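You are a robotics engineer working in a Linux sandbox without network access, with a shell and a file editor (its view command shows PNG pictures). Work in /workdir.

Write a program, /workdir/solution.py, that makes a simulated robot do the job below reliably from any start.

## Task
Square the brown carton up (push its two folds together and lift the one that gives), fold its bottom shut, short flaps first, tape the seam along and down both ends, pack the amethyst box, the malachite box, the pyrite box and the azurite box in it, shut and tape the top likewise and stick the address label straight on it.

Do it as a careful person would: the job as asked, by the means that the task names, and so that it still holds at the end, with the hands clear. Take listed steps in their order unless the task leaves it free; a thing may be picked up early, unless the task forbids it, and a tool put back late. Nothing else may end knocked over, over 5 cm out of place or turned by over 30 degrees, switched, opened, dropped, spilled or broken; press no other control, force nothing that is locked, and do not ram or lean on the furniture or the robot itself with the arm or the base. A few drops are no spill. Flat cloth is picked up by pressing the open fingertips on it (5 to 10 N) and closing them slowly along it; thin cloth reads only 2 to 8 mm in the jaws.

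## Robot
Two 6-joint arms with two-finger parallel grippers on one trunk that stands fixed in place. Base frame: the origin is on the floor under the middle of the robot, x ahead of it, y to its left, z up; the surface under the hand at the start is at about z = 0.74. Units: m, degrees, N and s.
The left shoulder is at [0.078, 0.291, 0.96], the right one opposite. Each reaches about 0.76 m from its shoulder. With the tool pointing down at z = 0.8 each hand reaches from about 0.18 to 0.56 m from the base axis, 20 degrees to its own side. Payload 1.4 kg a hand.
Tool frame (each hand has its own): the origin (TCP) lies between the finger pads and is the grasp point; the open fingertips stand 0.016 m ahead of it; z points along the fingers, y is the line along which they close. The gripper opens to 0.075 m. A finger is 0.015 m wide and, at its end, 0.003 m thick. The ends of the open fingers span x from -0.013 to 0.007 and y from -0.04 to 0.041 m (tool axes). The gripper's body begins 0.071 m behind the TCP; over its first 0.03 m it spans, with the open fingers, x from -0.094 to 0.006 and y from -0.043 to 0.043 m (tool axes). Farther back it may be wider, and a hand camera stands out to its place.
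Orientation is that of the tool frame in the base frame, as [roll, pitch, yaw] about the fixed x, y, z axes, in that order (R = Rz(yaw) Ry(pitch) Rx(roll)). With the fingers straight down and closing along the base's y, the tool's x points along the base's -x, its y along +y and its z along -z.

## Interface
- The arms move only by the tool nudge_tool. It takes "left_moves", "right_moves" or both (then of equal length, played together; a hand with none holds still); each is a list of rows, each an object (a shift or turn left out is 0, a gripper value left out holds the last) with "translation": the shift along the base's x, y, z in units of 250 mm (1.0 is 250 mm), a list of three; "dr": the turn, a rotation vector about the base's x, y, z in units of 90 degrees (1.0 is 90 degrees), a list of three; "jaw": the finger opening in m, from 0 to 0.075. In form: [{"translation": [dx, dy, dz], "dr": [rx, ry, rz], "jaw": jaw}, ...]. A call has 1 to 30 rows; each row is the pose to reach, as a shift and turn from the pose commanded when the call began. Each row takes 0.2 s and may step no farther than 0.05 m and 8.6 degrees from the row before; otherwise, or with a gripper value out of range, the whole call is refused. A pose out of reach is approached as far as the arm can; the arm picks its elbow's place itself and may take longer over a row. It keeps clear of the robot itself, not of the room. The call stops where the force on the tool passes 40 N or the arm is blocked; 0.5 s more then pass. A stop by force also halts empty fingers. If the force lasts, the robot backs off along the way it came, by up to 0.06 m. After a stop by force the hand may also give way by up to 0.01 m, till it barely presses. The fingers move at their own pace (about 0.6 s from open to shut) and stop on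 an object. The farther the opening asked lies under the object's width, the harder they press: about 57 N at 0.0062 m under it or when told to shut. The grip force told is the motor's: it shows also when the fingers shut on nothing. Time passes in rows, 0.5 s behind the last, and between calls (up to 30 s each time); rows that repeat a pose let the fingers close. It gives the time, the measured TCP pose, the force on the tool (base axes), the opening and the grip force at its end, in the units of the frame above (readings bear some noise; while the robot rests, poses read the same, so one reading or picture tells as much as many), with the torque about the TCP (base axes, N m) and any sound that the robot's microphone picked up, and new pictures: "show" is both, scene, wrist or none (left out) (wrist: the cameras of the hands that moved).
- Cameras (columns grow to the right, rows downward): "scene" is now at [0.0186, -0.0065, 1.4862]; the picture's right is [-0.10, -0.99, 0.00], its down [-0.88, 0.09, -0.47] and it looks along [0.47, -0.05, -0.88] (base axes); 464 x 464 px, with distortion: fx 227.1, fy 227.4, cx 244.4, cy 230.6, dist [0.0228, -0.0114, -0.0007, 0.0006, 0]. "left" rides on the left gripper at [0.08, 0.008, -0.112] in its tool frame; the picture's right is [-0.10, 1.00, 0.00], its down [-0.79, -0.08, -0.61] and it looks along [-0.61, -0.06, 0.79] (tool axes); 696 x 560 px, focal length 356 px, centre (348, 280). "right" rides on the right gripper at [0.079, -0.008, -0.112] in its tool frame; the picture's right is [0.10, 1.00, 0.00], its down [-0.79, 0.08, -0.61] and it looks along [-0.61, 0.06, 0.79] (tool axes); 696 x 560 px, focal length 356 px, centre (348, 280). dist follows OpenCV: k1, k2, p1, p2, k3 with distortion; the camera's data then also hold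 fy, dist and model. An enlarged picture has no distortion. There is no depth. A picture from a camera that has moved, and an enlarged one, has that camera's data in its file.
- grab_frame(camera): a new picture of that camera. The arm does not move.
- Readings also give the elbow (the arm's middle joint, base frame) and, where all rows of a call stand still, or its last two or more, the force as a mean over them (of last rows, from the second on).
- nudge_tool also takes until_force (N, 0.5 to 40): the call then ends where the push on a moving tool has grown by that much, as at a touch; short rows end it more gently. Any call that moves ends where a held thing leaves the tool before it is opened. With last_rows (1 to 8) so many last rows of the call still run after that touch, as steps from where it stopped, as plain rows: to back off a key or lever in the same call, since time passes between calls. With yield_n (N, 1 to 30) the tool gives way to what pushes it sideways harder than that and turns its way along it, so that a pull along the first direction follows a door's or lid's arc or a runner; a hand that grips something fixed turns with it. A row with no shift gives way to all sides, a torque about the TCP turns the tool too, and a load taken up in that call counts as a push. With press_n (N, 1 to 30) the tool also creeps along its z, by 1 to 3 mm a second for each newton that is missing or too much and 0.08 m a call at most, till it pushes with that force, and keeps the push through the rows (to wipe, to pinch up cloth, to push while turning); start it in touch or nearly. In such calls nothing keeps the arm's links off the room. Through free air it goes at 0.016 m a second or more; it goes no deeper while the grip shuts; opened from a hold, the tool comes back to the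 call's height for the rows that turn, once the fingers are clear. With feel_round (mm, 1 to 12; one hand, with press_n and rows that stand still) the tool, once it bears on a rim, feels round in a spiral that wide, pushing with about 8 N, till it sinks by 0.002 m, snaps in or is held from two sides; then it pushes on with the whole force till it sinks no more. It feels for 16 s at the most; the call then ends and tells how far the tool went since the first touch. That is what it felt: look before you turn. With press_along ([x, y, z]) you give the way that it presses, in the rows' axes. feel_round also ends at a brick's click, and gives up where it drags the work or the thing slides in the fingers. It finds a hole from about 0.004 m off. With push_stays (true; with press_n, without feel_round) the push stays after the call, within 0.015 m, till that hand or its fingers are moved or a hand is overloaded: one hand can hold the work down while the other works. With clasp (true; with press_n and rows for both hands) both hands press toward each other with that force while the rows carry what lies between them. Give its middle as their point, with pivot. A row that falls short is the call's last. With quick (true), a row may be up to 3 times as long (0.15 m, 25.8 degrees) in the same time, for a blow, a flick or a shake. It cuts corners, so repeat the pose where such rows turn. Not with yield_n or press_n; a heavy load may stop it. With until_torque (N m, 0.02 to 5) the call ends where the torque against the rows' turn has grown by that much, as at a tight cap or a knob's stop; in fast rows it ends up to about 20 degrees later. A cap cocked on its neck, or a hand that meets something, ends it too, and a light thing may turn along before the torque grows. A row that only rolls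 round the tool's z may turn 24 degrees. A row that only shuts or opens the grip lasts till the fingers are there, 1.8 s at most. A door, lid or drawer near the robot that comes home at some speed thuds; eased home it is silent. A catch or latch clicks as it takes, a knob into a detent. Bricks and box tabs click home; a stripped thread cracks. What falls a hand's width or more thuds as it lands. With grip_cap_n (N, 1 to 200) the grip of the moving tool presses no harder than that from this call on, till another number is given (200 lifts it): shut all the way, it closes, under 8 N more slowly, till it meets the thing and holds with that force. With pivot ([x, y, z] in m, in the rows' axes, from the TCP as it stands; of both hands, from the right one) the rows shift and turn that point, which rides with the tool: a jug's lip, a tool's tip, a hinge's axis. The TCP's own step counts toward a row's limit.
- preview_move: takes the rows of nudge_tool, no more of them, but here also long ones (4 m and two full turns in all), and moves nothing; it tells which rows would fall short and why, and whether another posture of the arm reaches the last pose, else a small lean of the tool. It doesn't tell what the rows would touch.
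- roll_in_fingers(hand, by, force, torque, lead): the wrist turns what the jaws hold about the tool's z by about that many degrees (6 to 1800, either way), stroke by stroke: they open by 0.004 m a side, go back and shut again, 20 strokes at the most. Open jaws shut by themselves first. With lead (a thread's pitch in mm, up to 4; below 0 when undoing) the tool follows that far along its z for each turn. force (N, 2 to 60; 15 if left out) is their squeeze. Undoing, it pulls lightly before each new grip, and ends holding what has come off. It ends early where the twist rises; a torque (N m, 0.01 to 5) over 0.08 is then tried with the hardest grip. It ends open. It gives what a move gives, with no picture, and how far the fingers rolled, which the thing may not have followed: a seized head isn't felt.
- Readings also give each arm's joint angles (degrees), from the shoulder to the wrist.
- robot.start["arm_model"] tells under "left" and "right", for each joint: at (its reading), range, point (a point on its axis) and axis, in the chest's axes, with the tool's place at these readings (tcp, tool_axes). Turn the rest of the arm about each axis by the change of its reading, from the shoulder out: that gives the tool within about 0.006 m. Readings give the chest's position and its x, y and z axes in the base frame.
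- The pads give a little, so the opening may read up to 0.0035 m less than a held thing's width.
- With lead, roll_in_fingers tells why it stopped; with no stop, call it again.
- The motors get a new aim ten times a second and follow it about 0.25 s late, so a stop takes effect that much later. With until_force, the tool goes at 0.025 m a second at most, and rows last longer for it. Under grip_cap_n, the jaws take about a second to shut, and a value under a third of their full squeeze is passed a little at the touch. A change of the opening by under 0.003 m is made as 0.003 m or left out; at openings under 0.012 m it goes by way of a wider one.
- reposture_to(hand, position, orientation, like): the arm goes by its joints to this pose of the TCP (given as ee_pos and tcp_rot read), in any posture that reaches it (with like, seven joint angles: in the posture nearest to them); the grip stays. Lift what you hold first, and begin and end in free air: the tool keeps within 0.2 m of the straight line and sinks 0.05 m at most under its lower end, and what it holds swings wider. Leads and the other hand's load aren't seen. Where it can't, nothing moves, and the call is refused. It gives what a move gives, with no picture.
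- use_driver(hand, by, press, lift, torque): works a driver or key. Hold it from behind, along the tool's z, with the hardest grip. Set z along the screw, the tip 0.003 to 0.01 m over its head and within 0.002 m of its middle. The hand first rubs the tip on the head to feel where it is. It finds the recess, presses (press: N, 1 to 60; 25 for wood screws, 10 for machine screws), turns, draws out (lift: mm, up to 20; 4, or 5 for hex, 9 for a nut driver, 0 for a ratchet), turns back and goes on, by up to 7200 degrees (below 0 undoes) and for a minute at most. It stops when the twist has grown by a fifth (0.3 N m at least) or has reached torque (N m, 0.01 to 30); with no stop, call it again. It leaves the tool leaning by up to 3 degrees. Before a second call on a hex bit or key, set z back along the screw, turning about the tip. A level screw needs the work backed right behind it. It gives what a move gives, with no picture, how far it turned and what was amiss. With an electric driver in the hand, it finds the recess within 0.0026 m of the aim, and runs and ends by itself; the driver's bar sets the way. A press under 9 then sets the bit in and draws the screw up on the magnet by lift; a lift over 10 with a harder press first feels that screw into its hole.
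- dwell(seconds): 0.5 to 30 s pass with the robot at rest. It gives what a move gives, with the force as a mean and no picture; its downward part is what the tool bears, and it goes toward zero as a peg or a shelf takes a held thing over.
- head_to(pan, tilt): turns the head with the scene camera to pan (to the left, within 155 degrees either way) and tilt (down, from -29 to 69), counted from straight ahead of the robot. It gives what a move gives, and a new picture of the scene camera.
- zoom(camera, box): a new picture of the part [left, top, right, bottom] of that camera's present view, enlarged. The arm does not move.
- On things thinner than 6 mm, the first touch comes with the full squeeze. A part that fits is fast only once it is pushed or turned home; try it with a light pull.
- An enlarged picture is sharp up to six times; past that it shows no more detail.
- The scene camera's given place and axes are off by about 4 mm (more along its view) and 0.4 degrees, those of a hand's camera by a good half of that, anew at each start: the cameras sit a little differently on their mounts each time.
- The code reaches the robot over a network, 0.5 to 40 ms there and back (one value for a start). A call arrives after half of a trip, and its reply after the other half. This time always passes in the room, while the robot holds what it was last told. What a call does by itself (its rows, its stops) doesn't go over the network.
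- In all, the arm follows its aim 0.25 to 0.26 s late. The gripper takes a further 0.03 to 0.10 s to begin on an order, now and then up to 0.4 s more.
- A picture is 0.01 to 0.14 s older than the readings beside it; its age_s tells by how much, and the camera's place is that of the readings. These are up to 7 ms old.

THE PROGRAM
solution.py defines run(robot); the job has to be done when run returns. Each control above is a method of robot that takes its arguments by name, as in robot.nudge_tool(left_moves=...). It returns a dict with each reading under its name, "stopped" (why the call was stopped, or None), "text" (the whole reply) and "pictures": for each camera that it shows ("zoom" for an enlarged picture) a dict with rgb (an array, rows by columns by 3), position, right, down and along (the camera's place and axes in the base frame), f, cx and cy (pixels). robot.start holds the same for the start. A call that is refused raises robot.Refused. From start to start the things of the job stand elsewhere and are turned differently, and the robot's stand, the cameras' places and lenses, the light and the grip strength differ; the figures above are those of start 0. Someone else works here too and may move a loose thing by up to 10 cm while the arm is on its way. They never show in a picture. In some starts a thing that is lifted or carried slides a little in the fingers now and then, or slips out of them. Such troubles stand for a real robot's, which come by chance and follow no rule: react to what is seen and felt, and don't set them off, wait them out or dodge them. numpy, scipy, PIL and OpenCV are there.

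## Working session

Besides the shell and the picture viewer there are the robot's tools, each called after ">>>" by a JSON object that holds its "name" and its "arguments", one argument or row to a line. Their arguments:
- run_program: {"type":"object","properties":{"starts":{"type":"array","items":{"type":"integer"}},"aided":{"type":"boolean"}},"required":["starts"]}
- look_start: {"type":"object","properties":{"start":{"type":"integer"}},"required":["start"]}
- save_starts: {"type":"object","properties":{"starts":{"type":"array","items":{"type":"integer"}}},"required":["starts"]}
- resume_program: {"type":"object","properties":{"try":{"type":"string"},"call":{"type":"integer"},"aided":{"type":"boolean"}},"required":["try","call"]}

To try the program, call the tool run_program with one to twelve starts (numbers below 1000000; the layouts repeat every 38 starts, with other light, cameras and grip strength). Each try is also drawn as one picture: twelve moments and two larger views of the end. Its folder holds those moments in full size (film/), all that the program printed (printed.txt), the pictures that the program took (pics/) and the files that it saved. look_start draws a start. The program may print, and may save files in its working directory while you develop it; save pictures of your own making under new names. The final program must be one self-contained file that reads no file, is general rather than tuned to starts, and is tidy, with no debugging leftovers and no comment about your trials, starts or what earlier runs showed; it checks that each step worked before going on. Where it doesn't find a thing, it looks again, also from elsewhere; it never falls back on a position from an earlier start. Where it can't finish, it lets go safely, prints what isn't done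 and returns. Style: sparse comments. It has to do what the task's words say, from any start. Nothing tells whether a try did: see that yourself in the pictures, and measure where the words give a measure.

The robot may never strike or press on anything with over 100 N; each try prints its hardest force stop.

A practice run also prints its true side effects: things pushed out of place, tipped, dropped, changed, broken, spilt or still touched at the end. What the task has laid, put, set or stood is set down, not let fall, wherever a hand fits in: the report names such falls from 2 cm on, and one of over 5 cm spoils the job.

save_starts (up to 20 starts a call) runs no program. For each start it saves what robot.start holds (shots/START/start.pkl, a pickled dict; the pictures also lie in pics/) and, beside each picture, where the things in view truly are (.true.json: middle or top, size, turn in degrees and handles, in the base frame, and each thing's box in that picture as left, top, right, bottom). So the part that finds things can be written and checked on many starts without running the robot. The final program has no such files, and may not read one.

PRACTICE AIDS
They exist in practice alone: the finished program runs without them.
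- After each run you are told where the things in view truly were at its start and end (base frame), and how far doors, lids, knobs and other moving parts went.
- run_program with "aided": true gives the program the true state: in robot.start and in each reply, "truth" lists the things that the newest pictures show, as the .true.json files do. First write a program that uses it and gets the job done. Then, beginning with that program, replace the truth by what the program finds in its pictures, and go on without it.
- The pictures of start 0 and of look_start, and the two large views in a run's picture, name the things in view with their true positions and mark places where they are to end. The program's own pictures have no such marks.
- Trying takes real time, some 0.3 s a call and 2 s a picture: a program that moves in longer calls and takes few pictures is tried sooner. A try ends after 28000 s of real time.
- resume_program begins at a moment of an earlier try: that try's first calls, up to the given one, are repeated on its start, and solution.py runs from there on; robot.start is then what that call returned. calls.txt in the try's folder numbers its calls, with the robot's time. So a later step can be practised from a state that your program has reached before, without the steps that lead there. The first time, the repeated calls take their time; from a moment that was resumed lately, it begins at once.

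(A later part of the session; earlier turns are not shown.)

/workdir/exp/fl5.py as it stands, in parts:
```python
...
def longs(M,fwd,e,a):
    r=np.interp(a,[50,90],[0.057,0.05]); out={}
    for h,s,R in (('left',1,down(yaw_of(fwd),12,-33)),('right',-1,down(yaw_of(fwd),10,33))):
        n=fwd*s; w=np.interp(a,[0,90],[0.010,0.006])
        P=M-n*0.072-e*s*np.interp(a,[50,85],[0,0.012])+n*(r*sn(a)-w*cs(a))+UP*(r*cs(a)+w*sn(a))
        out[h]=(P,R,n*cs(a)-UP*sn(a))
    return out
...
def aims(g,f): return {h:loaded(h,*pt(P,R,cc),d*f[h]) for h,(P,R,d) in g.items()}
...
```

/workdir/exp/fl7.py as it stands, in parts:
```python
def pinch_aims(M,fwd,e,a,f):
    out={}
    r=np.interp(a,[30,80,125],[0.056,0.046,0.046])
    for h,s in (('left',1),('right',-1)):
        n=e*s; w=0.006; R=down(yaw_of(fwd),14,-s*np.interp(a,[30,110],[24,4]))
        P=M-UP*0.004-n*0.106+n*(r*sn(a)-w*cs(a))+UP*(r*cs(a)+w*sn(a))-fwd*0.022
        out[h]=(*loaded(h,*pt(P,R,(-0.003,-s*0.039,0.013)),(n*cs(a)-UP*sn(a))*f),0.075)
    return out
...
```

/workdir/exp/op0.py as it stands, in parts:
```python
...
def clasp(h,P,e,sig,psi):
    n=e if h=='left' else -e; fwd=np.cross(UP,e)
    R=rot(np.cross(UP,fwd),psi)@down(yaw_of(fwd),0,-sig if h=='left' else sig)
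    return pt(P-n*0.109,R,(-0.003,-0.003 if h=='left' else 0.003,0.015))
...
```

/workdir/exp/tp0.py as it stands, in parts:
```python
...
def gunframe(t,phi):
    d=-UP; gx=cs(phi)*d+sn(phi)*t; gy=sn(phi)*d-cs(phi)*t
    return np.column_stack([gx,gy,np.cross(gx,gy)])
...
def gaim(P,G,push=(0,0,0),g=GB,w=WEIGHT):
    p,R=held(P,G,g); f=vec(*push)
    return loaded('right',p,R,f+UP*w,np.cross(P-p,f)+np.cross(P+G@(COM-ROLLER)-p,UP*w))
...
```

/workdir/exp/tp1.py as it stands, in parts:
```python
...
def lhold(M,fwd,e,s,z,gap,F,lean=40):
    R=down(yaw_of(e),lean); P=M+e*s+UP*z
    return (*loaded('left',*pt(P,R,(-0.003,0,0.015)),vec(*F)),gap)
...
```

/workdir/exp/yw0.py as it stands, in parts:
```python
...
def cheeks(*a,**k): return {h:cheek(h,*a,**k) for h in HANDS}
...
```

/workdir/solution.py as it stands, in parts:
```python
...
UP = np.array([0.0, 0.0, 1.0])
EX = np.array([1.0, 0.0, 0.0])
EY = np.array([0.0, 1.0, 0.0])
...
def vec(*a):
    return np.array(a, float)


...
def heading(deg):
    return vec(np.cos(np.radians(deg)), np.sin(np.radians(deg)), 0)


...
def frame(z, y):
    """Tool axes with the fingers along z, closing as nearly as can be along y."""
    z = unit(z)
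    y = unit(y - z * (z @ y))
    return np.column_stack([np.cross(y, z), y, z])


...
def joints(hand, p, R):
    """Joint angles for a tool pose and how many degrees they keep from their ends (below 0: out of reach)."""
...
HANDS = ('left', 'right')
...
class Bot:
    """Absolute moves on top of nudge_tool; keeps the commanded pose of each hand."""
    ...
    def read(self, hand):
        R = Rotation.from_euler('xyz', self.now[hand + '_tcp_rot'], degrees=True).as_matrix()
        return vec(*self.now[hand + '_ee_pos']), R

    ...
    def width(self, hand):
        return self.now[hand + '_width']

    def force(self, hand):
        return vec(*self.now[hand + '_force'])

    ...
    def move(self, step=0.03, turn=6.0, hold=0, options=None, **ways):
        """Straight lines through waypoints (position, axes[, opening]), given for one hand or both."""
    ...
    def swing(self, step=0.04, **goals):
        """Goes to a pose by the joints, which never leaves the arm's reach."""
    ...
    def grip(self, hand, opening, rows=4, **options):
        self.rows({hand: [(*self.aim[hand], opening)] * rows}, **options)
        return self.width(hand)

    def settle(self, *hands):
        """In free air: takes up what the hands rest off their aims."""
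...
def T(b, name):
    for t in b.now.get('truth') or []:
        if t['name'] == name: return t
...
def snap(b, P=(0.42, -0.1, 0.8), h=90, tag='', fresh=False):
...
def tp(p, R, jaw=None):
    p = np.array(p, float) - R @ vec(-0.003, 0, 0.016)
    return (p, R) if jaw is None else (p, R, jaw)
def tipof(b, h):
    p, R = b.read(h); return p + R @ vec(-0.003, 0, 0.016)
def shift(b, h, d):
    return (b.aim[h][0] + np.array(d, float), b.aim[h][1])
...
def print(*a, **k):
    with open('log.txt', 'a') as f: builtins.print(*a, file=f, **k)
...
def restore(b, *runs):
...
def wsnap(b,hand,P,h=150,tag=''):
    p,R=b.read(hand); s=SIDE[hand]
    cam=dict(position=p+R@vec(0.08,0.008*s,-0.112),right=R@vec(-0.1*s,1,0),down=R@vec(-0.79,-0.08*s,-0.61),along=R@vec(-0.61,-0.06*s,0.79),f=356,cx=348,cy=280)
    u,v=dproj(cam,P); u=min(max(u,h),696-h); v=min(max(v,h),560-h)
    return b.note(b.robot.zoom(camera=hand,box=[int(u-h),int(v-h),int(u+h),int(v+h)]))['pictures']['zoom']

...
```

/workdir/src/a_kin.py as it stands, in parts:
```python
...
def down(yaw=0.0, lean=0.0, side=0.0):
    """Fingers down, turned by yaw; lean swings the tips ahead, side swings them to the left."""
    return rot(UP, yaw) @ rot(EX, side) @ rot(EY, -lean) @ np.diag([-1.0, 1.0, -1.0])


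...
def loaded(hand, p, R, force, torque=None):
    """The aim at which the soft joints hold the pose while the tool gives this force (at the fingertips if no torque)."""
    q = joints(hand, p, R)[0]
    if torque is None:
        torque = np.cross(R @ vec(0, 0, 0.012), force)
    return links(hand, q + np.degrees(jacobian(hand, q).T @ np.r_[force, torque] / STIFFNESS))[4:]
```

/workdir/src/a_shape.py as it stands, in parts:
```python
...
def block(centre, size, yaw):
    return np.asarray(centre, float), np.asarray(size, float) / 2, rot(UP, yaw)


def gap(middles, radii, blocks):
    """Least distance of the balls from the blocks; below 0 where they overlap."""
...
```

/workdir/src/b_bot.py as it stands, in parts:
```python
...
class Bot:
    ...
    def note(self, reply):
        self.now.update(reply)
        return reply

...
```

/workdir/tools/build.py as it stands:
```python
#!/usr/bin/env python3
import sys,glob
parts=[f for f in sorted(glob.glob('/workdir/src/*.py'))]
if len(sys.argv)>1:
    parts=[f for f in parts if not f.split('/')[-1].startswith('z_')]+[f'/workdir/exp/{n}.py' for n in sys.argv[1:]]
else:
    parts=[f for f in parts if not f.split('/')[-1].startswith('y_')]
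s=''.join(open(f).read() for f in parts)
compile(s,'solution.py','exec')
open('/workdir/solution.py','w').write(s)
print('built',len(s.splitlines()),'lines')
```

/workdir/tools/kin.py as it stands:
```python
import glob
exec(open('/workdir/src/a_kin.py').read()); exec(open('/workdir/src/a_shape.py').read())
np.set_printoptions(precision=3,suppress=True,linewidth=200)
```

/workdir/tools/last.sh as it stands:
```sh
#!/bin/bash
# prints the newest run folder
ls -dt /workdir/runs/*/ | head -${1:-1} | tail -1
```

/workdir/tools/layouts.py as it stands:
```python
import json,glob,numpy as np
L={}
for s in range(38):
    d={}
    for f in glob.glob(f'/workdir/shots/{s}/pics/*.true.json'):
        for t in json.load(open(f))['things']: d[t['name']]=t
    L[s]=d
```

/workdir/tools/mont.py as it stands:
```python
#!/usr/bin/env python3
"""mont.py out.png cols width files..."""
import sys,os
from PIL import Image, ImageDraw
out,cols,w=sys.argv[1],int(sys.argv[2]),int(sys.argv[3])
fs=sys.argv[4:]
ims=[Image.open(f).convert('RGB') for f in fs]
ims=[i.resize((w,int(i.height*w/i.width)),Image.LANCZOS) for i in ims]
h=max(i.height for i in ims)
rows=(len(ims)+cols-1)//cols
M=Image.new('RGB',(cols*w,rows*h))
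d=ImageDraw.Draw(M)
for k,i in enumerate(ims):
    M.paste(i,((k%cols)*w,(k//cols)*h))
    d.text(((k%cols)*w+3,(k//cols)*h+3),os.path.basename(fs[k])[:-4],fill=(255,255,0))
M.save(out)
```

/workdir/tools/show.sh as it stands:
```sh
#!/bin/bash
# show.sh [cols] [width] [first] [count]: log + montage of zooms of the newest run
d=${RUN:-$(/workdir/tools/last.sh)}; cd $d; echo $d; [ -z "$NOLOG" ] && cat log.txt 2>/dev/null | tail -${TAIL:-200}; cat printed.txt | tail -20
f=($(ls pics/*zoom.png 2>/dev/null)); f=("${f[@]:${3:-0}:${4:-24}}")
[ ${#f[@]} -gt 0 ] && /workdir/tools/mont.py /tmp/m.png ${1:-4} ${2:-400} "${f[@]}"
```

```bash
cd /workdir && cat > exp/lb1.py <<'EOF'

def flat(yaw,pitch,s=1):
    z=heading(yaw)*cs(pitch)-UP*sn(pitch); return frame(z,UP*s)
def lab(b,tag):
    t=T(b,'address label'); f=T(b,'label feeder')
    print(tag,'tip',np.round(tipof(b,'left')*1000),'F',np.round(b.force('left')),'w',b.width('left'),t and (t['centre'],t['yaw'],t['tilt'],t['size']),f and f['centre'],b.now.get('sound') or '')
def run(robot):
    b=Bot(robot); restore(b,'041_start4','042_start4')
    b.move(right=[shift(b,'right',UP*0.1-EY*0.1)],left=[shift(b,'left',UP*0.08+EY*0.1)])
    snap(b,(0.55,0.2,0.8),45,'',True); print(T(b,'address label'),T(b,'label feeder'))
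    N=vec(0.503,0.22,0.815); R=flat(0,20,S)
    b.swing(left=tp(N-EX*0.05+UP*0.06,R,0.03)); b.move(left=[tp(N-EX*0.02,R)]); b.settle('left'); wsnap(b,'left',N+EX*0.02,130); lab(b,'pre')
    b.move(left=[tp(N+EX*0.016,R)],step=0.008); lab(b,'in'); b.grip('left',0,5); lab(b,'shut'); wsnap(b,'left',N+EX*0.02,130)
    for d,z in ((0,0.005),(-0.02,0.01),(-0.05,0.02),(-0.09,0.04),(-0.12,0.08)):
        b.move(left=[tp(N+EX*d+UP*z,R)],step=0.01); lab(b,f'{d}')
        if d in (-0.02,-0.12): wsnap(b,'left',tipof(b,'left')+EX*0.04,170)
    snap(b,tipof(b,'left')+EX*0.05,50,'',True)
S=1
EOF
tools/build.py op0 tp0 lb1; cat > /tmp/c.py <<'EOF'
exec(open('/workdir/solution.py').read())
import builtins; print=builtins.print
N=vec(0.503,0.22,0.815)
for S in (1,-1):
  for P,y,p in ((N-EX*0.05+UP*0.06,0,20),(N,0,20),(N-EX*0.12+UP*0.08,0,20),(vec(0.39,-0.08,0.93),-90,30),(vec(0.39,-0.08,0.85),-90,30),(vec(0.62,0.23,0.815),-18,20),(vec(0.42,0.1,0.815),0,20),(vec(0.30,0.1,0.87),0,20)):
    q,r=joints('left',*tp(P,flat(y,p,S))); print(S,P,np.round(q),round(r),np.round(flat(y,p,S)[:,0],1))
EOF
python3 /tmp/c.py
```

```text
built 443 lines
1 [0.453 0.22  0.875] [ 29.  20. 157. -65. 117. -79.] 18 [-0.  1.  0.]
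1 [0.503 0.22  0.815] [ 24.  42. 144. -75. 112. -81.] 13 [-0.  1.  0.]
1 [0.383 0.22  0.895] [ 39.   3. 169. -57. 126. -75.] 6 [-0.  1.  0.]
1 [ 0.39 -0.08  0.93] [  38.   18.  120.   -4.   47. -123.] -5 [1. 0. 0.]
1 [ 0.39 -0.08  0.85] [  38.   30.  125.  -21.   47. -123.] -5 [1. 0. 0.]
1 [0.62  0.23  0.815] [  8.  49. 122. -60.  81. -93.] 25 [0.3 1.  0. ]
1 [0.42  0.1   0.815] [ 52.  40. 142. -61. 138. -66.] 27 [-0.  1.  0.]
1 [0.3  0.1  0.87] [ 74.  15. 151. -23. 155. -40.] 23 [-0.  1.  0.]
-1 [0.453 0.22  0.875] [ 10.  19. 163. -72.  99.  93.] 12 [ 0. -1.  0.]
-1 [0.503 0.22  0.815] [  8.  42. 150. -82.  98.  93.] 6 [ 0. -1.  0.]
-1 [0.383 0.22  0.895] [ 14.  -2. 178. -66. 104.  95.] -3 [ 0. -1.  0.]
-1 [ 0.39 -0.08  0.93] [31. 31. 99.  9. 42. 50.] 40 [-1. -0.  0.]
-1 [ 0.39 -0.08  0.85] [ 31.  41. 104.  -6.  42.  50.] 40 [-1. -0.  0.]
-1 [0.62  0.23  0.815] [ -3.  51. 115. -55.  70.  82.] 33 [-0.3 -1.   0. ]
-1 [0.42  0.1   0.815] [ 40.  40. 156. -81. 127. 106.] 7 [ 0. -1.  0.]
-1 [0.3  0.1  0.87] [ 67.   5. 171. -44. 150. 128.] -10 [ 0. -1.  0.]
```

```bash
cd /workdir && sed -i 's/^S=1/S=-1/; s/flat(0,20,S)/flat(0,30,S)/' exp/lb1.py && tools/build.py op0 tp0 lb1
```

```text
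built 443 lines
```

>>> {"name": "resume_program", "arguments": {
  "try": "042_start4",
  "call": 253,
  "aided": true
}}

```text
start 4: the program ran to its end; ended at 341 s after 19 calls; force stops 0; side effects: swap label is still touched; picture: runs/049_start4/film.png
truly, at the start (base frame, m): brown carton middle [0.43, -0.035, 0.742], turned -90.0 degrees; amethyst box middle [0.335, 0.172, 0.757], turned -85.0 degrees; brown carton inside top [0.387, -0.035, 0.813], turned -90.0 degrees; malachite box middle [0.328, 0.37, 0.757], turned -53.0 degrees; pyrite box middle [0.577, 0.111, 0.757], turned 16.0 degrees; azurite box middle [0.462, 0.319, 0.757], turned -9.0 degrees; address label middle [0.56, 0.22, 0.815], turned -90.0 degrees; brown carton left bottom flap middle [0.35, 0.0, 0.748], turned to 0.0 degrees (shut 90.0, open 0.0); brown carton front bottom flap middle [0.346, -0.035, 0.742], turned to 0.0 degrees (shut 90.0, open 0.0); brown carton left wall middle [0.429, 0.0, 0.748], turned to 2.0 degrees (shut 90.0, open 0.0); brown carton back bottom flap middle [0.346, -0.175, 0.751], turned to 0.0 degrees (shut 90.0, open 0.0); brown carton back wall middle [0.43, -0.175, 0.751], turned to 178.0 degrees (shut 90.0, open 0.0); brown carton left top flap middle [0.509, 0.0, 0.748], turned to 0.0 degrees (shut 90.0, open 0.0); brown carton front top flap middle [0.513, -0.035, 0.742], turned to 0.0 degrees (shut 90.0, open 0.0); label feeder middle [0.586, 0.22, 0.777], turned -90.0 degrees; brown carton back top flap middle [0.513, -0.175, 0.751], turned to 0.0 degrees (shut 90.0, open 0.0)
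truly, at the end (base frame, m): brown carton middle [0.483, -0.143, 0.859], turned 110.0 degrees; amethyst box middle [0.335, 0.172, 0.757], turned -85.0 degrees; brown carton inside top [0.416, -0.167, 0.901], turned 110.0 degrees; pyrite box middle [0.577, 0.111, 0.757], turned 16.0 degrees; azurite box middle [0.462, 0.319, 0.757], turned -9.0 degrees; address label middle [0.415, 0.222, 0.869], turned -91.0 degrees; brown carton left wall middle [0.452, -0.268, 0.859], turned to 89.5 degrees (shut 90.0, open 0.0); brown carton left bottom flap middle [0.44, -0.234, 0.903], turned to 90.6 degrees (shut 90.0, open 0.0); red tape gun middle [0.478, -0.448, 0.769], turned 53.0 degrees; label feeder middle [0.586, 0.22, 0.777], turned -90.0 degrees; brown carton left top flap middle [0.452, -0.267, 0.779], turned to 0.7 degrees (shut 90.0, open 0.0); brown carton back bottom flap middle [0.381, -0.179, 0.907], turned to 90.3 degrees (shut 90.0, open 0.0); brown carton right wall middle [0.379, -0.066, 0.859], turned to 89.5 degrees (shut 90.0, open 0.0); brown carton back wall middle [0.348, -0.191, 0.859], turned to 90.5 degrees (shut 90.0, open 0.0); brown carton front bottom flap middle [0.45, -0.155, 0.907], turned to 90.3 degrees (shut 90.0, open 0.0); brown carton right top flap middle [0.38, -0.066, 0.779], turned to -0.0 degrees (shut 90.0, open 0.0)
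truly, parts that move: brown carton left bottom flap turns from 90 (shut) to 0 (open) degrees: 0 at the start, 0 to 90.6 on the way, 90.6 at the end; brown carton front bottom flap turns from 90 (shut) to 0 (open) degrees: 0 at the start, 0 to 90.3 on the way, 90.3 at the end; brown carton left wall turns from 90 (shut) to 0 (open) degrees: 2 at the start, 2 to 89.5 on the way, 89.5 at the end; brown carton back bottom flap turns from 90 (shut) to 0 (open) degrees: 0 at the start, 0 to 90.3 on the way, 90.3 at the end; brown carton back wall turns from 90 (shut) to 0 (open) degrees: 178 at the start, 90.5 to 178 on the way, 90.5 at the end; brown carton left top flap turns from 90 (shut) to 0 (open) degrees: 0 at the start, 0 to 0.7 on the way, 0.7 at the end; brown carton front top flap turns from 90 (shut) to 0 (open) degrees: 0 at the start, 0 to 0 on the way, 0 at the end; brown carton back top flap turns from 90 (shut) to 0 (open) degrees: 0 at the start, 0 to 0.8 on the way, 0.8 at the end
```

```bash
cd /workdir && tools/show.sh 3 420 -6 | grep -v '^\[\]\|^      C' | cut -c1-600; tail -1 $(tools/last.sh)/calls.txt | cut -c1-80
```

```text
/workdir/runs/049_start4/
   !! reach right 0 [-22.  32.  60.  88.  72. -92.]
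{'name': 'address label', 'centre': [0.56, 0.22, 0.815], 'size': [0.076, 0.114, 0.0], 'yaw': -90.0, 'tilt': 0, 'foot_top_z': [0.814, 0.816]} None
pre tip [483. 220. 815.] F [-1. -0. -3.] w 0.03 ([0.56, 0.22, 0.815], -90.0, 0, [0.076, 0.114, 0.0]) [0.586, 0.22, 0.777] 
in tip [520. 220. 818.] F [-1.  1.  1.] w 0.03 ([0.56, 0.22, 0.815], -90.0, 0, [0.076, 0.114, 0.0]) [0.586, 0.22, 0.777] 
shut tip [522. 220. 823.] F [-1.  1.  0.] w 0.0 ([0.562, 0.22, 0.824], -90.0, 0, [0.076, 0.114, 0.0]) [0.586, 0.22, 0.777] 
0 tip [509. 220. 823.] F [ 1. -1.  0.] w 0.0 ([0.549, 0.222, 0.824], -90.0, 0, [0.076, 0.114, 0.0]) [0.586, 0.22, 0.777] 
-0.02 tip [489. 220. 828.] F [ 3. -1. -1.] w 0.0 ([0.529, 0.222, 0.827], -90.0, 6, [0.076, 0.114, 0.0]) [0.586, 0.22, 0.777] 
-0.05 tip [455. 219. 832.] F [ 1.  1. -2.] w 0.0 ([0.495, 0.222, 0.828], -91.0, 12, [0.076, 0.114, 0.0]) [0.586, 0.22, 0.777] 
-0.09 tip [417. 220. 856.] F [ 2.  0. -1.] w 0.0 ([0.447, 0.222, 0.831], -91.0, 41, [0.076, 0.114, 0.0]) [0.586, 0.22, 0.777] 
-0.12 tip [386. 220. 895.] F [ 3. -0. -2.] w 0.0 ([0.415, 0.222, 0.869], -91.0, 42, [0.076, 0.114, 0.0]) [0.586, 0.22, 0.777] 
272 341.0 s zoom
```

View /tmp/m.png

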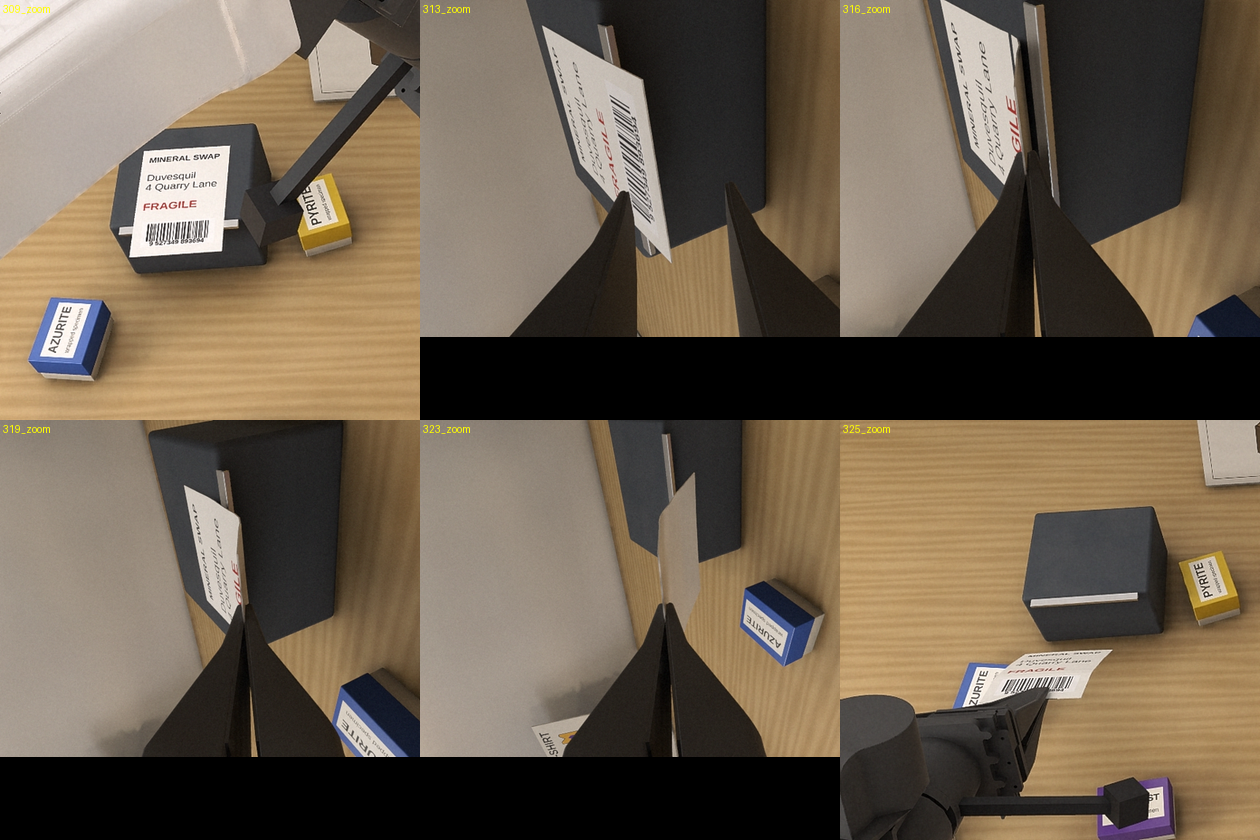

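```bash
cd /workdir && cat > exp/lb2.py <<'EOF'

def flat(yaw,pitch,s=1):
    z=heading(yaw)*cs(pitch)-UP*sn(pitch); return frame(z,UP*s)
def lab(b,tag):
    t=T(b,'address label'); d=t and vec(*t['centre'])-M
    print(tag,'tip',np.round((tipof(b,'left')-M)@np.c_[e,fwd,UP]*1000),'F',np.round(b.force('left')),t and (np.round(d@np.c_[e,fwd,UP]*1000),t['yaw'],t['tilt'],t['foot_top_z']),b.now.get('sound') or '')
M=vec(0.4155,-0.167,0.911); e=heading(-70); fwd=np.cross(UP,e)
def run(robot):
    b=Bot(robot); restore(b,'041_start4','042_start4','049_start4')
    R=flat(-70,30,-1); E=M-e*0.039-fwd*0.02
    b.move(left=[shift(b,'left',UP*0.1)]); b.swing(left=tp(E+e*0.02+UP*0.1,R)); b.settle('left'); snap(b,M,50,'',True); lab(b,'over')
    for s,z in ((0.022,0.07),(0.012,0.05),(0.004,0.03),(0,0.012),(0,0.005)):
        b.move(left=[tp(E+e*s+UP*z,R)],step=0.008); lab(b,z)
    snap(b,M,50,'',True)
    RR=down(0,10,25); press=lambda s,c,z,f: (*loaded('right',*tp(M+e*s+fwd*(c-0.02)+UP*z,RR),-UP*f),0)
    b.swing(right=press(0.035,0,0.05,0)); b.move(right=[press(0.035,0,0.004,0),press(0.035,0,0,5)],step=0.012); lab(b,'pressed')
    b.move(left=[tp(E+UP*0.008,R,0.01)],hold=3); lab(b,'open'); wsnap(b,'left',E,80)
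    b.move(left=[tp(E-e*0.04+UP*0.012,R)],step=0.006); lab(b,'out'); snap(b,M,50,'',True)
    b.move(left=[tp(E-e*0.1+UP*0.08,R)])
    b.move(right=[press(0.035,0,0,0),press(0.035,0,0.02,0)]); lab(b,'free'); snap(b,M,50,'',True)
    for s in (0,-0.04):
        b.move(right=[press(s,0,0.02,0),press(s,0,0,0),press(s,0,0,5),press(s,0,0,0),press(s,0,0.02,0)],step=0.015); lab(b,s)
    b.move(right=[shift(b,'right',UP*0.05-EY*0.2)]); snap(b,M,50,'',True)
    b.note(robot.head_to(pan=-10,tilt=45)); snap(b,(0.8,-0.15,0.76),60,'',True)
EOF
tools/build.py op0 tp0 lb2
```

```text
built 449 lines
```

>>> {"name": "resume_program", "arguments": {
  "try": "049_start4",
  "call": 272,
  "aided": true
}}

```text
start 4: the program ran to its end; ended at 370 s after 31 calls; force stops 0; side effects: none; picture: runs/050_start4/film.png
truly, at the start (base frame, m): brown carton middle [0.43, -0.035, 0.742], turned -90.0 degrees; amethyst box middle [0.335, 0.172, 0.757], turned -85.0 degrees; brown carton inside top [0.387, -0.035, 0.813], turned -90.0 degrees; malachite box middle [0.328, 0.37, 0.757], turned -53.0 degrees; pyrite box middle [0.577, 0.111, 0.757], turned 16.0 degrees; azurite box middle [0.462, 0.319, 0.757], turned -9.0 degrees; address label middle [0.56, 0.22, 0.815], turned -90.0 degrees; brown carton left bottom flap middle [0.35, 0.0, 0.748], turned to 0.0 degrees (shut 90.0, open 0.0); brown carton front bottom flap middle [0.346, -0.035, 0.742], turned to 0.0 degrees (shut 90.0, open 0.0); brown carton left wall middle [0.429, 0.0, 0.748], turned to 2.0 degrees (shut 90.0, open 0.0); brown carton back bottom flap middle [0.346, -0.175, 0.751], turned to 0.0 degrees (shut 90.0, open 0.0); brown carton back wall middle [0.43, -0.175, 0.751],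 turned to 178.0 degrees (shut 90.0, open 0.0); brown carton left top flap middle [0.509, 0.0, 0.748], turned to 0.0 degrees (shut 90.0, open 0.0); brown carton front top flap middle [0.513, -0.035, 0.742], turned to 0.0 degrees (shut 90.0, open 0.0); label feeder middle [0.586, 0.22, 0.777], turned -90.0 degrees; brown carton back top flap middle [0.513, -0.175, 0.751], turned to 0.0 degrees (shut 90.0, open 0.0)
truly, at the end (base frame, m): brown carton middle [0.484, -0.143, 0.859], turned 110.0 degrees; amethyst box middle [0.335, 0.172, 0.757], turned -85.0 degrees; brown carton inside top [0.417, -0.168, 0.901], turned 110.0 degrees; malachite box middle [0.328, 0.37, 0.757], turned -53.0 degrees; azurite box middle [0.462, 0.319, 0.757], turned -9.0 degrees; address label middle [0.4, -0.18, 0.909], turned -160.0 degrees; brown carton right bottom flap middle [0.391, -0.101, 0.903], turned to 90.0 degrees (shut 90.0, open 0.0); brown carton right wall middle [0.379, -0.067, 0.859], turned to 89.5 degrees (shut 90.0, open 0.0); brown carton left bottom flap middle [0.441, -0.234, 0.903], turned to 90.6 degrees (shut 90.0, open 0.0); brown carton left wall middle [0.453, -0.268, 0.859], turned to 89.5 degrees (shut 90.0, open 0.0); brown carton back bottom flap middle [0.382, -0.179, 0.907], turned to 90.3 degrees (shut 90.0, open 0.0); brown carton front bottom flap middle [0.45, -0.155, 0.907], turned to 90.3 degrees (shut 90.0, open 0.0); brown carton back wall middle [0.349, -0.192, 0.859], turned to 90.5 degrees (shut 90.0, open 0.0); brown carton right top flap middle [0.379, -0.067, 0.779], turned to -0.0 degrees (shut 90.0, open 0.0); brown carton left top flap middle [0.453, -0.267, 0.779], turned to 0.7 degrees (shut 90.0, open 0.0); brown carton back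 top flap middle [0.349, -0.192, 0.775], turned to -0.1 degrees (shut 90.0, open 0.0)
truly, parts that move: brown carton left bottom flap turns from 90 (shut) to 0 (open) degrees: 0 at the start, 0 to 90.6 on the way, 90.6 at the end; brown carton front bottom flap turns from 90 (shut) to 0 (open) degrees: 0 at the start, 0 to 90.3 on the way, 90.3 at the end; brown carton left wall turns from 90 (shut) to 0 (open) degrees: 2 at the start, 2 to 89.5 on the way, 89.5 at the end; brown carton back bottom flap turns from 90 (shut) to 0 (open) degrees: 0 at the start, 0 to 90.3 on the way, 90.3 at the end; brown carton back wall turns from 90 (shut) to 0 (open) degrees: 178 at the start, 90.5 to 178 on the way, 90.5 at the end; brown carton left top flap turns from 90 (shut) to 0 (open) degrees: 0 at the start, 0 to 0.7 on the way, 0.7 at the end; brown carton front top flap turns from 90 (shut) to 0 (open) degrees: 0 at the start, 0 to 0 on the way, 0 at the end; brown carton back top flap turns from 90 (shut) to 0 (open) degrees: 0 at the start, -0.2 to 0.8 on the way, -0.1 at the end
```

```bash
cd /workdir && tools/show.sh 4 380 -7 | grep -v '^\[\]\|^      C' | cut -c1-200
```

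```text
/workdir/runs/050_start4/
over tip [-19. -18.  99.] F [-0.  1.  1.] (array([ 13., -16.,  66.]), -160.0, 43, [0.94, 1.015]) 
0.07 tip [-15. -18.  72.] F [-1. -1.  1.] (array([ 17., -16.,  40.]), -160.0, 43, [0.913, 0.988]) 
0.05 tip [-23. -20.  52.] F [ 1. -0.  1.] (array([ 16., -21.,  27.]), -160.0, 33, [0.909, 0.968]) 
0.03 tip [-31. -19.  33.] F [-1.  0.  0.] (array([ 11., -20.,  18.]), -160.0, 20, [0.909, 0.949]) 
0.012 tip [-35. -20.  14.] F [ 0. -0.  1.] (array([  8., -21.,   8.]), -160.0, 2, [0.909, 0.93]) 
0.005 tip [-33. -20.  12.] F [0. 0. 2.] (array([ 10., -21.,   8.]), -161.0, 1, [0.909, 0.929]) 
pressed tip [-33. -20.  12.] F [0. 0. 1.] (array([ 10., -21.,   8.]), -161.0, 1, [0.909, 0.929]) 
open tip [-34. -20.  11.] F [-1.  0.  0.] (array([  8., -21.,   5.]), -160.0, 0, [0.909, 0.923]) 
out tip [-75. -20.   7.] F [ 1. -1.  0.] (array([  8., -20.,  -2.]), -160.0, 0, [0.909, 0.91]) 
free tip [-135.  -19.   77.] F [-0.  0.  0.] (array([  8., -20.,  -2.]), -160.0, 0, [0.909, 0.91]) 
0 tip [-135.  -19.   77.] F [ 1. -0. -1.] (array([  8., -20.,  -2.]), -160.0, 0, [0.909, 0.91]) 
-0.04 tip [-135.  -19.   77.] F [-0. -1.  0.] (array([  7., -19.,  -2.]), -160.0, 0, [0.909, 0.91]) 
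```

View /tmp/m.png

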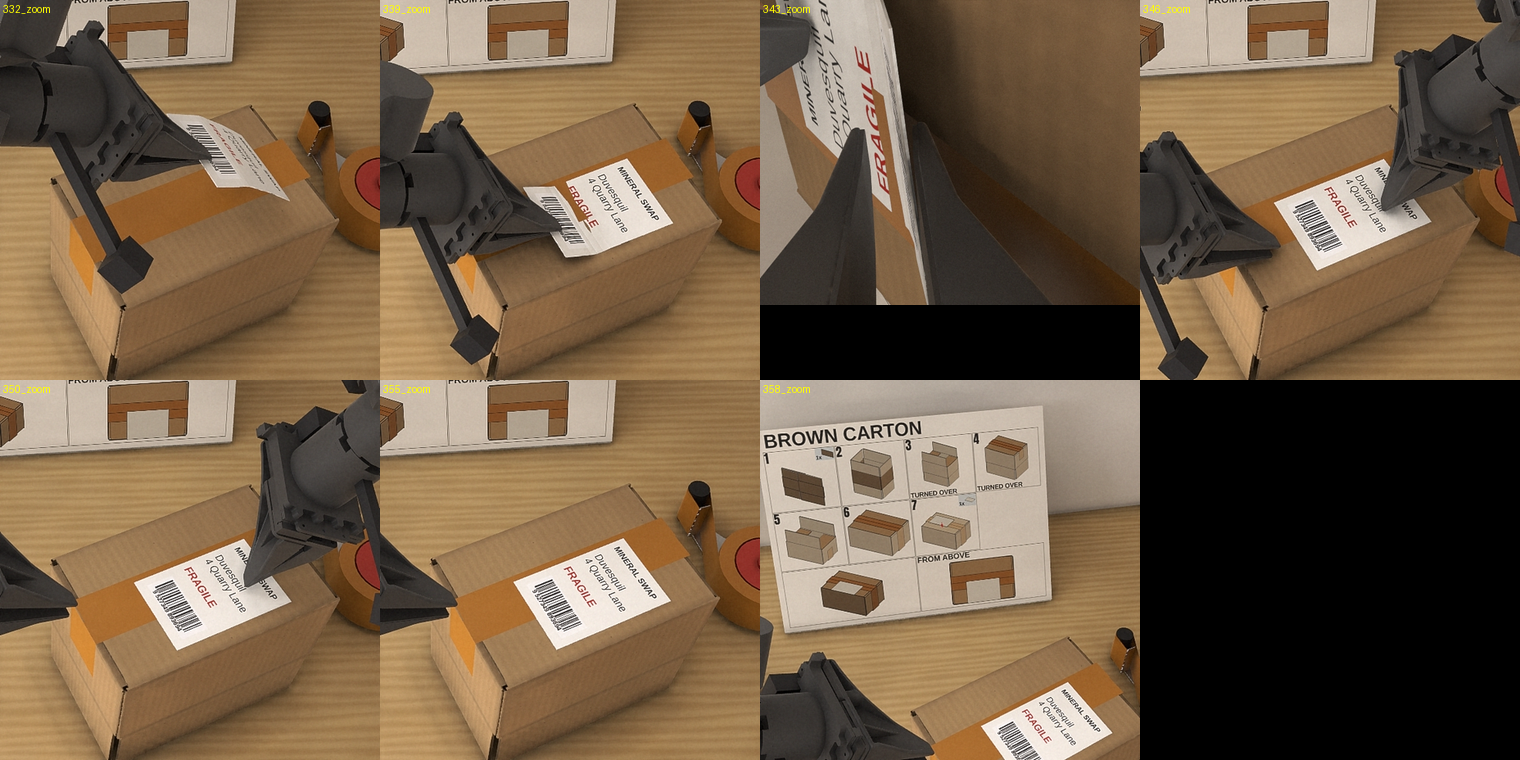

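```bash
cd /workdir && tools/build.py op0 tp0 tp1 yw0 fl5 fl7 >/dev/null && cat > /tmp/c.py <<'EOF'
exec(open('/workdir/solution.py').read())
import builtins; print=builtins.print
fwd=EX; e=-EY
def rm(g): return min(joints(h,*v[:2])[1] for h,v in g.items())
def ops(x,y):
    out={}
    for nm,z in (('B',0.907),('T',0.839)):
        M=vec(x,y,z)
        out['pinch'+nm]=min(rm(pinch_aims(M,fwd,e,a,4)) for a in (-20,40,80,125))
        out['longs'+nm]=min(rm(aims(longs(M,fwd,e,a),dict(left=7,right=7))) for a in (0,30,60,90))
        out['hold'+nm]=min(rm({'left':lhold(M,fwd,e,-0.02,zz,0.05,-UP*f)}) for zz,f in ((0.07,0),(0,17)))
        out['gun'+nm]=min(rm({'right':gaim(M+e*s+UP*zz,gunframe(-e,5),F)}) for s,zz,F in ((0.145,-0.04,(0,0,0)),(0.12,-0.04,-e*5),(0.12,0.03,(0,0,0)),(0.1,0.015,-UP*7),(-0.015,0.015,-UP*7),(-0.015,0.04,UP*0)))
        out['cheek'+nm]=min(rm(cheeks(M,yw,0.074,3)) for yw in (0,-45,-90,-135,-180))
    out['flip']=min(rm({h:clasp(h,vec(x,y,z),e,35,psi) for h in HANDS}) for z,psi in ((0.81,-40),(0.92,-40),(0.92,0),(0.85,0)))
    out['packL']=min(rm({'left':tp(vec(x-0.035,y+dy,z),down(0,0,-sg))}) for dy,z,sg in ((-0.026,0.775,15),(0,0.85,22),(0.02,0.92,30)))
    out['packR']=min(rm({'right':tp(vec(x-0.035,y+dy,z),down(0,0,sg))}) for dy,z,sg in ((0.026,0.775,5),(0,0.85,10),(-0.02,0.92,15)))
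    return out
xs=np.arange(0.32,0.53,0.04); ys=(0.04,0,-0.05,-0.1,-0.14,-0.18,-0.22)
R={(x,y):ops(x,y) for x in xs for y in ys}
names=list(R[xs[0],0])
for grp in (names[:5],names[5:10],names[10:]):
    print('     '+' | '.join(f'{n:27s}' for n in grp))
    for x in xs[::-1]: print(f'{x:.2f} '+' | '.join(' '.join(f'{R[x,y][n]:3.0f}' for y in ys) for n in grp))
EOF
python3 /tmp/c.py
```

```text
     pinchB                      | longsB                      | holdB                       | gunB                        | cheekB                     
0.52  24  28  23   1  -4  -4  -4 |  -4  -4  -4  -4  -6  -8 -11 |  -1  -4  -4  -4  -4  -4  -4 |  45  49  51  51  51  51  53 |  -4  -4  -4  -4  -4  -4  -4
0.48  31  34  30  24   9  -4  -4 |  -4  -4  -4  -4  -7 -10 -13 |  18  19   8  -4  -4  -4  -4 |  41  45  44  43  43  44  46 |  -4  -4  -4  -4  -4  -4  -4
0.44  36  38  35  30  24  11  -4 |  -4  -1  12  12  10   6  -4 |  26  28  29  18  -2  -4  -4 |  37  40  38  37  37  38  40 |  -4   9  22  24  22  19   8
0.40  39  41  38  33  29  22   6 |  19  23  23  21  18  14  10 |  31  34  35  35  26   2  -4 |  32  35  33  32  32  33  35 |  31  36  31  26  24  23  23
0.36  40  43  39  33  28  23  18 |  30  30  29  26  23  19  15 |  35  38  41  41  39  27   0 |  26  29  29  28  28  29  31 |  27  33  25  20  17  17  18
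0.32  39  43  38  31  26  21  17 |  36  35  34  30  27  23  18 |  38  42  45  45  44  42  21 |  20  23  27  27  27  27  29 |  22  28  21  15  12  12  14
     pinchT                      | longsT                      | holdT                       | gunT                        | cheekT                     
0.52  38  42  37  21  -3  -4  -4 |  -4  -4  -4  -4  -4  -4  -4 |  25  20   4  -4  -4  -4  -4 |  45  43  41  40  40  41  43 |  -4  -4  -4  -4  -4  -4  -4
0.48  44  48  43  37  29   2  -4 |  -4  -4   1   9  12  10  -4 |  34  36  36  17  -3  -4  -4 |  39  35  33  32  32  33  35 |  -4  -4  -1   7  10  10  -4
0.44  49  52  48  43  37  30   0 |  11  26  29  28  25  22  10 |  41  43  44  43  27   4  -4 |  32  28  25  24  24  25  27 |  11  25  32  27  24  23  16
0.40  53  56  52  47  42  36  26 |  37  38  37  35  33  29  25 |  46  49  50  50  48  31   4 |  26  22  19  18  18  19  21 |  26  32  24  18  15  14  15
0.36  46  47  46  44  42  39  33 |  44  45  43  41  38  34  30 |  50  53  56  56  54  51  29 |  21  17  14  13  13  14  16 |  19  26  17  11   7   6   7
0.32  38  38  38  35  33  32  33 |  37  42  48  45  42  38  33 |  43  47  54  60  59  57  51 |  18  14  11  11  11  11  13 |  14  19  12   4   0  -1   1
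     flip                        | packL                       | packR                      
0.52  -4  -0  -5 -15 -27 -41 -57 |  13  -5 -31 -60 -85 -111 -139 | -51 -29  -7   4   6   6   5
0.48  17  20  16  11   6  -6 -23 |  26  26   2 -29 -55 -83 -112 | -20   4  13  15  15  15  13
0.44  25  28  24  18  13   8   2 |  33  34  33   1 -27 -56 -87 |  10  18  21  21  21  20  19
0.40  30  31  29  23  18  13   7 |  38  39  40  29  -0 -31 -62 |  22  24  26  26  25  24  22
0.36  21  22  20  22  21  16  10 |  41  43  45  44  25  -7 -40 |  27  29  29  29  28  26  24
0.32  12  14  11  13  17  17  12 |  45  47  49  48  43  15 -20 |  31  32  32  31  29  27  25
```

```bash
cd /workdir && cat > /tmp/c.py <<'EOF'
exec(open('/workdir/tools/kin.py').read())
exec(open('/workdir/src/a_shape.py').read())
exec(open('/workdir/tools/layouts.py').read())
def corners(c,l,w,yaw): return np.array([vec(*c[:2],0)+heading(yaw)*a*l/2+heading(yaw+90)*b*w/2 for a in (1,-1) for b in (1,-1)])
for s,d in L.items():
    C=d.get('brown carton'); 
    if not C: print(s,'no carton'); continue
    mid=vec(*C['centre'][:2],0)+heading(C['yaw'])*0.07
    boxes=[d[n] for n in d if n.endswith(' box')]
    xs=min(corners(mid,0.35,0.236,C['yaw'])[:,0].min(),min(corners(b['centre'],0.062,0.046,b['yaw'])[:,0].min() for b in boxes))
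    lab=d.get('address label'); F=vec(*lab['centre'])+heading(lab['yaw']+90)*0.014
    fb=[block(F,(0.12,0.142,1),lab['yaw'])]
    bb=[block(b['centre'],(0.062,0.046,1),b['yaw']) for b in boxes]
    best=None
    for x in np.arange(0.35,0.47,0.01):
        if x<xs+0.06: continue
        for y in np.arange(-0.16,0.01,0.01):
            P=np.array([[x,y,0.76]])
            if gap(P,0,fb)<0.155: continue
            reach=np.hypot(x-0.06,y-0.3)
            n=sum(gap(P,0,[k])<0.15 for k in bb)
            cost=n*1+max(0,reach-0.52)*100+abs(x-0.37)*5+abs(y+0.06)*2
            if best is None or cost<best[0]: best=(cost,x,y,n,reach)
    print(s,'mid',np.round(mid[:2],2),int(C['yaw']),'safe %.2f'%xs,'label',np.round(lab['centre'][:2],2),int(lab['yaw']+90),'boxes',len(boxes),'far %.2f'%max(np.hypot(b['centre'][0]-0.06,b['centre'][1]-0.3) for b in boxes),'near %.2f'%min(np.hypot(b['centre'][0]-0.06,b['centre'][1]-0.3) for b in boxes),'-> %.2f %.2f move %d r %.2f'%best[1:])
EOF
python3 /tmp/c.py
```

```text
0 mid [ 0.36 -0.19] -83 safe 0.23 label [ 0.53 -0.01] 16 boxes 4 far 0.46 near 0.29 -> 0.35 -0.15 move 0 r 0.54
1 mid [ 0.46 -0.14] -83 safe 0.26 label [0.57 0.17] 1 boxes 4 far 0.44 near 0.32 -> 0.37 -0.08 move 0 r 0.49
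2 mid [ 0.51 -0.07] -87 safe 0.37 label [0.67 0.23] -18 boxes 4 far 0.52 near 0.35 -> 0.43 -0.06 move 0 r 0.52
3 mid [ 0.42 -0.17] -101 safe 0.27 label [0.61 0.03] 0 boxes 4 far 0.49 near 0.35 -> 0.37 -0.11 move 0 r 0.51
4 mid [ 0.43 -0.11] -90 safe 0.29 label [0.56 0.22] 0 boxes 4 far 0.55 near 0.28 -> 0.37 -0.06 move 0 r 0.48
5 mid [ 0.4  -0.23] -114 safe 0.22 label [0.58 0.09] 13 boxes 4 far 0.48 near 0.29 -> 0.37 -0.11 move 1 r 0.51
6 mid [ 0.32 -0.19] -81 safe 0.16 label [0.47 0.1 ] -12 boxes 4 far 0.33 near 0.18 -> 0.37 -0.11 move 0 r 0.51
7 no carton
8 mid [ 0.46 -0.23] -128 safe 0.26 label [0.65 0.14] -8 boxes 4 far 0.51 near 0.35 -> 0.37 -0.06 move 1 r 0.48
9 mid [ 0.4 -0.3] -93 safe 0.25 label [0.52 0.02] 12 boxes 4 far 0.41 near 0.27 -> 0.35 -0.14 move 0 r 0.53
10 mid [ 0.44 -0.21] -83 safe 0.30 label [0.65 0.2 ] -14 boxes 4 far 0.53 near 0.36 -> 0.37 -0.06 move 0 r 0.48
11 mid [ 0.38 -0.26] -90 safe 0.22 label [0.51 0.07] 0 boxes 4 far 0.42 near 0.26 -> 0.35 -0.13 move 1 r 0.52
12 mid [ 0.38 -0.17] -70 safe 0.21 label [0.55 0.11] 9 boxes 4 far 0.53 near 0.29 -> 0.37 -0.11 move 0 r 0.51
13 mid [ 0.34 -0.25] -112 safe 0.17 label [0.53 0.07] 5 boxes 4 far 0.39 near 0.23 -> 0.37 -0.11 move 1 r 0.51
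14 no carton
15 mid [ 0.43 -0.22] -100 safe 0.28 label [0.56 0.07] 0 boxes 4 far 0.51 near 0.35 -> 0.35 -0.12 move 1 r 0.51
16 mid [ 0.42 -0.19] -68 safe 0.21 label [0.52 0.14] 13 boxes 4 far 0.39 near 0.26 -> 0.37 -0.09 move 0 r 0.50
17 mid [ 0.32 -0.06] -67 safe 0.14 label [0.44 0.22] 0 boxes 4 far 0.34 near 0.20 -> 0.37 -0.06 move 0 r 0.48
18 mid [ 0.43 -0.2 ] -90 safe 0.31 label [0.56 0.12] 0 boxes 4 far 0.63 near 0.29 -> 0.38 -0.06 move 0 r 0.48
19 mid [ 0.39 -0.29] -79 safe 0.24 label [0.52 0.12] -28 boxes 4 far 0.40 near 0.26 -> 0.37 -0.11 move 1 r 0.51
20 mid [ 0.44 -0.16] -90 safe 0.26 label [0.44 0.12] 5 boxes 4 far 0.56 near 0.23 -> 0.37 -0.10 move 0 r 0.51
21 mid [ 0.47 -0.2 ] -98 safe 0.31 label [0.63 0.1 ] -38 boxes 4 far 0.45 near 0.36 -> 0.38 -0.11 move 0 r 0.52
22 mid [ 0.47 -0.17] -74 safe 0.30 label [0.6  0.16] -29 boxes 4 far 0.70 near 0.38 -> 0.37 -0.11 move 0 r 0.51
23 mid [ 0.35 -0.06] -49 safe 0.15 label [0.47 0.16] -3 boxes 4 far 0.33 near 0.16 -> 0.37 -0.06 move 0 r 0.48
24 mid [ 0.41 -0.2 ] -84 safe 0.21 label [0.52 0.07] 18 boxes 4 far 0.36 near 0.19 -> 0.36 -0.11 move 0 r 0.51
25 mid [ 0.38 -0.16] -90 safe 0.21 label [0.51 0.17] 0 boxes 4 far 0.42 near 0.21 -> 0.37 -0.06 move 0 r 0.48
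26 mid [ 0.43 -0.12] -118 safe 0.24 label [0.61 0.16] 8 boxes 4 far 0.42 near 0.27 -> 0.37 -0.07 move 0 r 0.48
27 mid [ 0.43 -0.16] -90 safe 0.25 label [0.56 0.17] 0 boxes 4 far 0.61 near 0.24 -> 0.37 -0.06 move 0 r 0.48
28 mid [ 0.46 -0.13] -84 safe 0.27 label [0.57 0.26] -21 boxes 4 far 0.38 near 0.26 -> 0.37 -0.06 move 0 r 0.48
29 mid [ 0.34 -0.23] -98 safe 0.20 label [0.52 0.03] 16 boxes 4 far 0.63 near 0.29 -> 0.35 -0.13 move 2 r 0.52
30 mid [ 0.31 -0.17] -68 safe 0.14 label [0.41 0.12] -1 boxes 4 far 0.59 near 0.20 -> 0.35 -0.11 move 0 r 0.50
31 mid [ 0.43 -0.08] -60 safe 0.24 label [0.56 0.17] 3 boxes 4 far 0.55 near 0.26 -> 0.37 -0.06 move 0 r 0.48
32 mid [ 0.48 -0.2 ] -90 safe 0.33 label [0.61 0.12] 0 boxes 4 far 0.56 near 0.31 -> 0.39 -0.07 move 0 r 0.50
33 mid [ 0.48 -0.16] -90 safe 0.36 label [0.61 0.17] 0 boxes 4 far 0.64 near 0.36 -> 0.43 -0.06 move 0 r 0.52
34 mid [ 0.47 -0.29] -76 safe 0.32 label [ 0.66 -0.  ] -6 boxes 4 far 0.51 near 0.37 -> 0.38 -0.06 move 1 r 0.48
35 mid [ 0.42 -0.08] -71 safe 0.25 label [0.56 0.25] -11 boxes 4 far 0.41 near 0.28 -> 0.37 -0.06 move 0 r 0.48
36 mid [ 0.41 -0.14] -80 safe 0.26 label [0.6  0.16] -11 boxes 4 far 0.44 near 0.25 -> 0.37 -0.06 move 0 r 0.48
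37 mid [ 0.52 -0.19] -81 safe 0.29 label [0.56 0.23] -21 boxes 4 far 0.60 near 0.26 -> 0.37 -0.06 move 0 r 0.48
```

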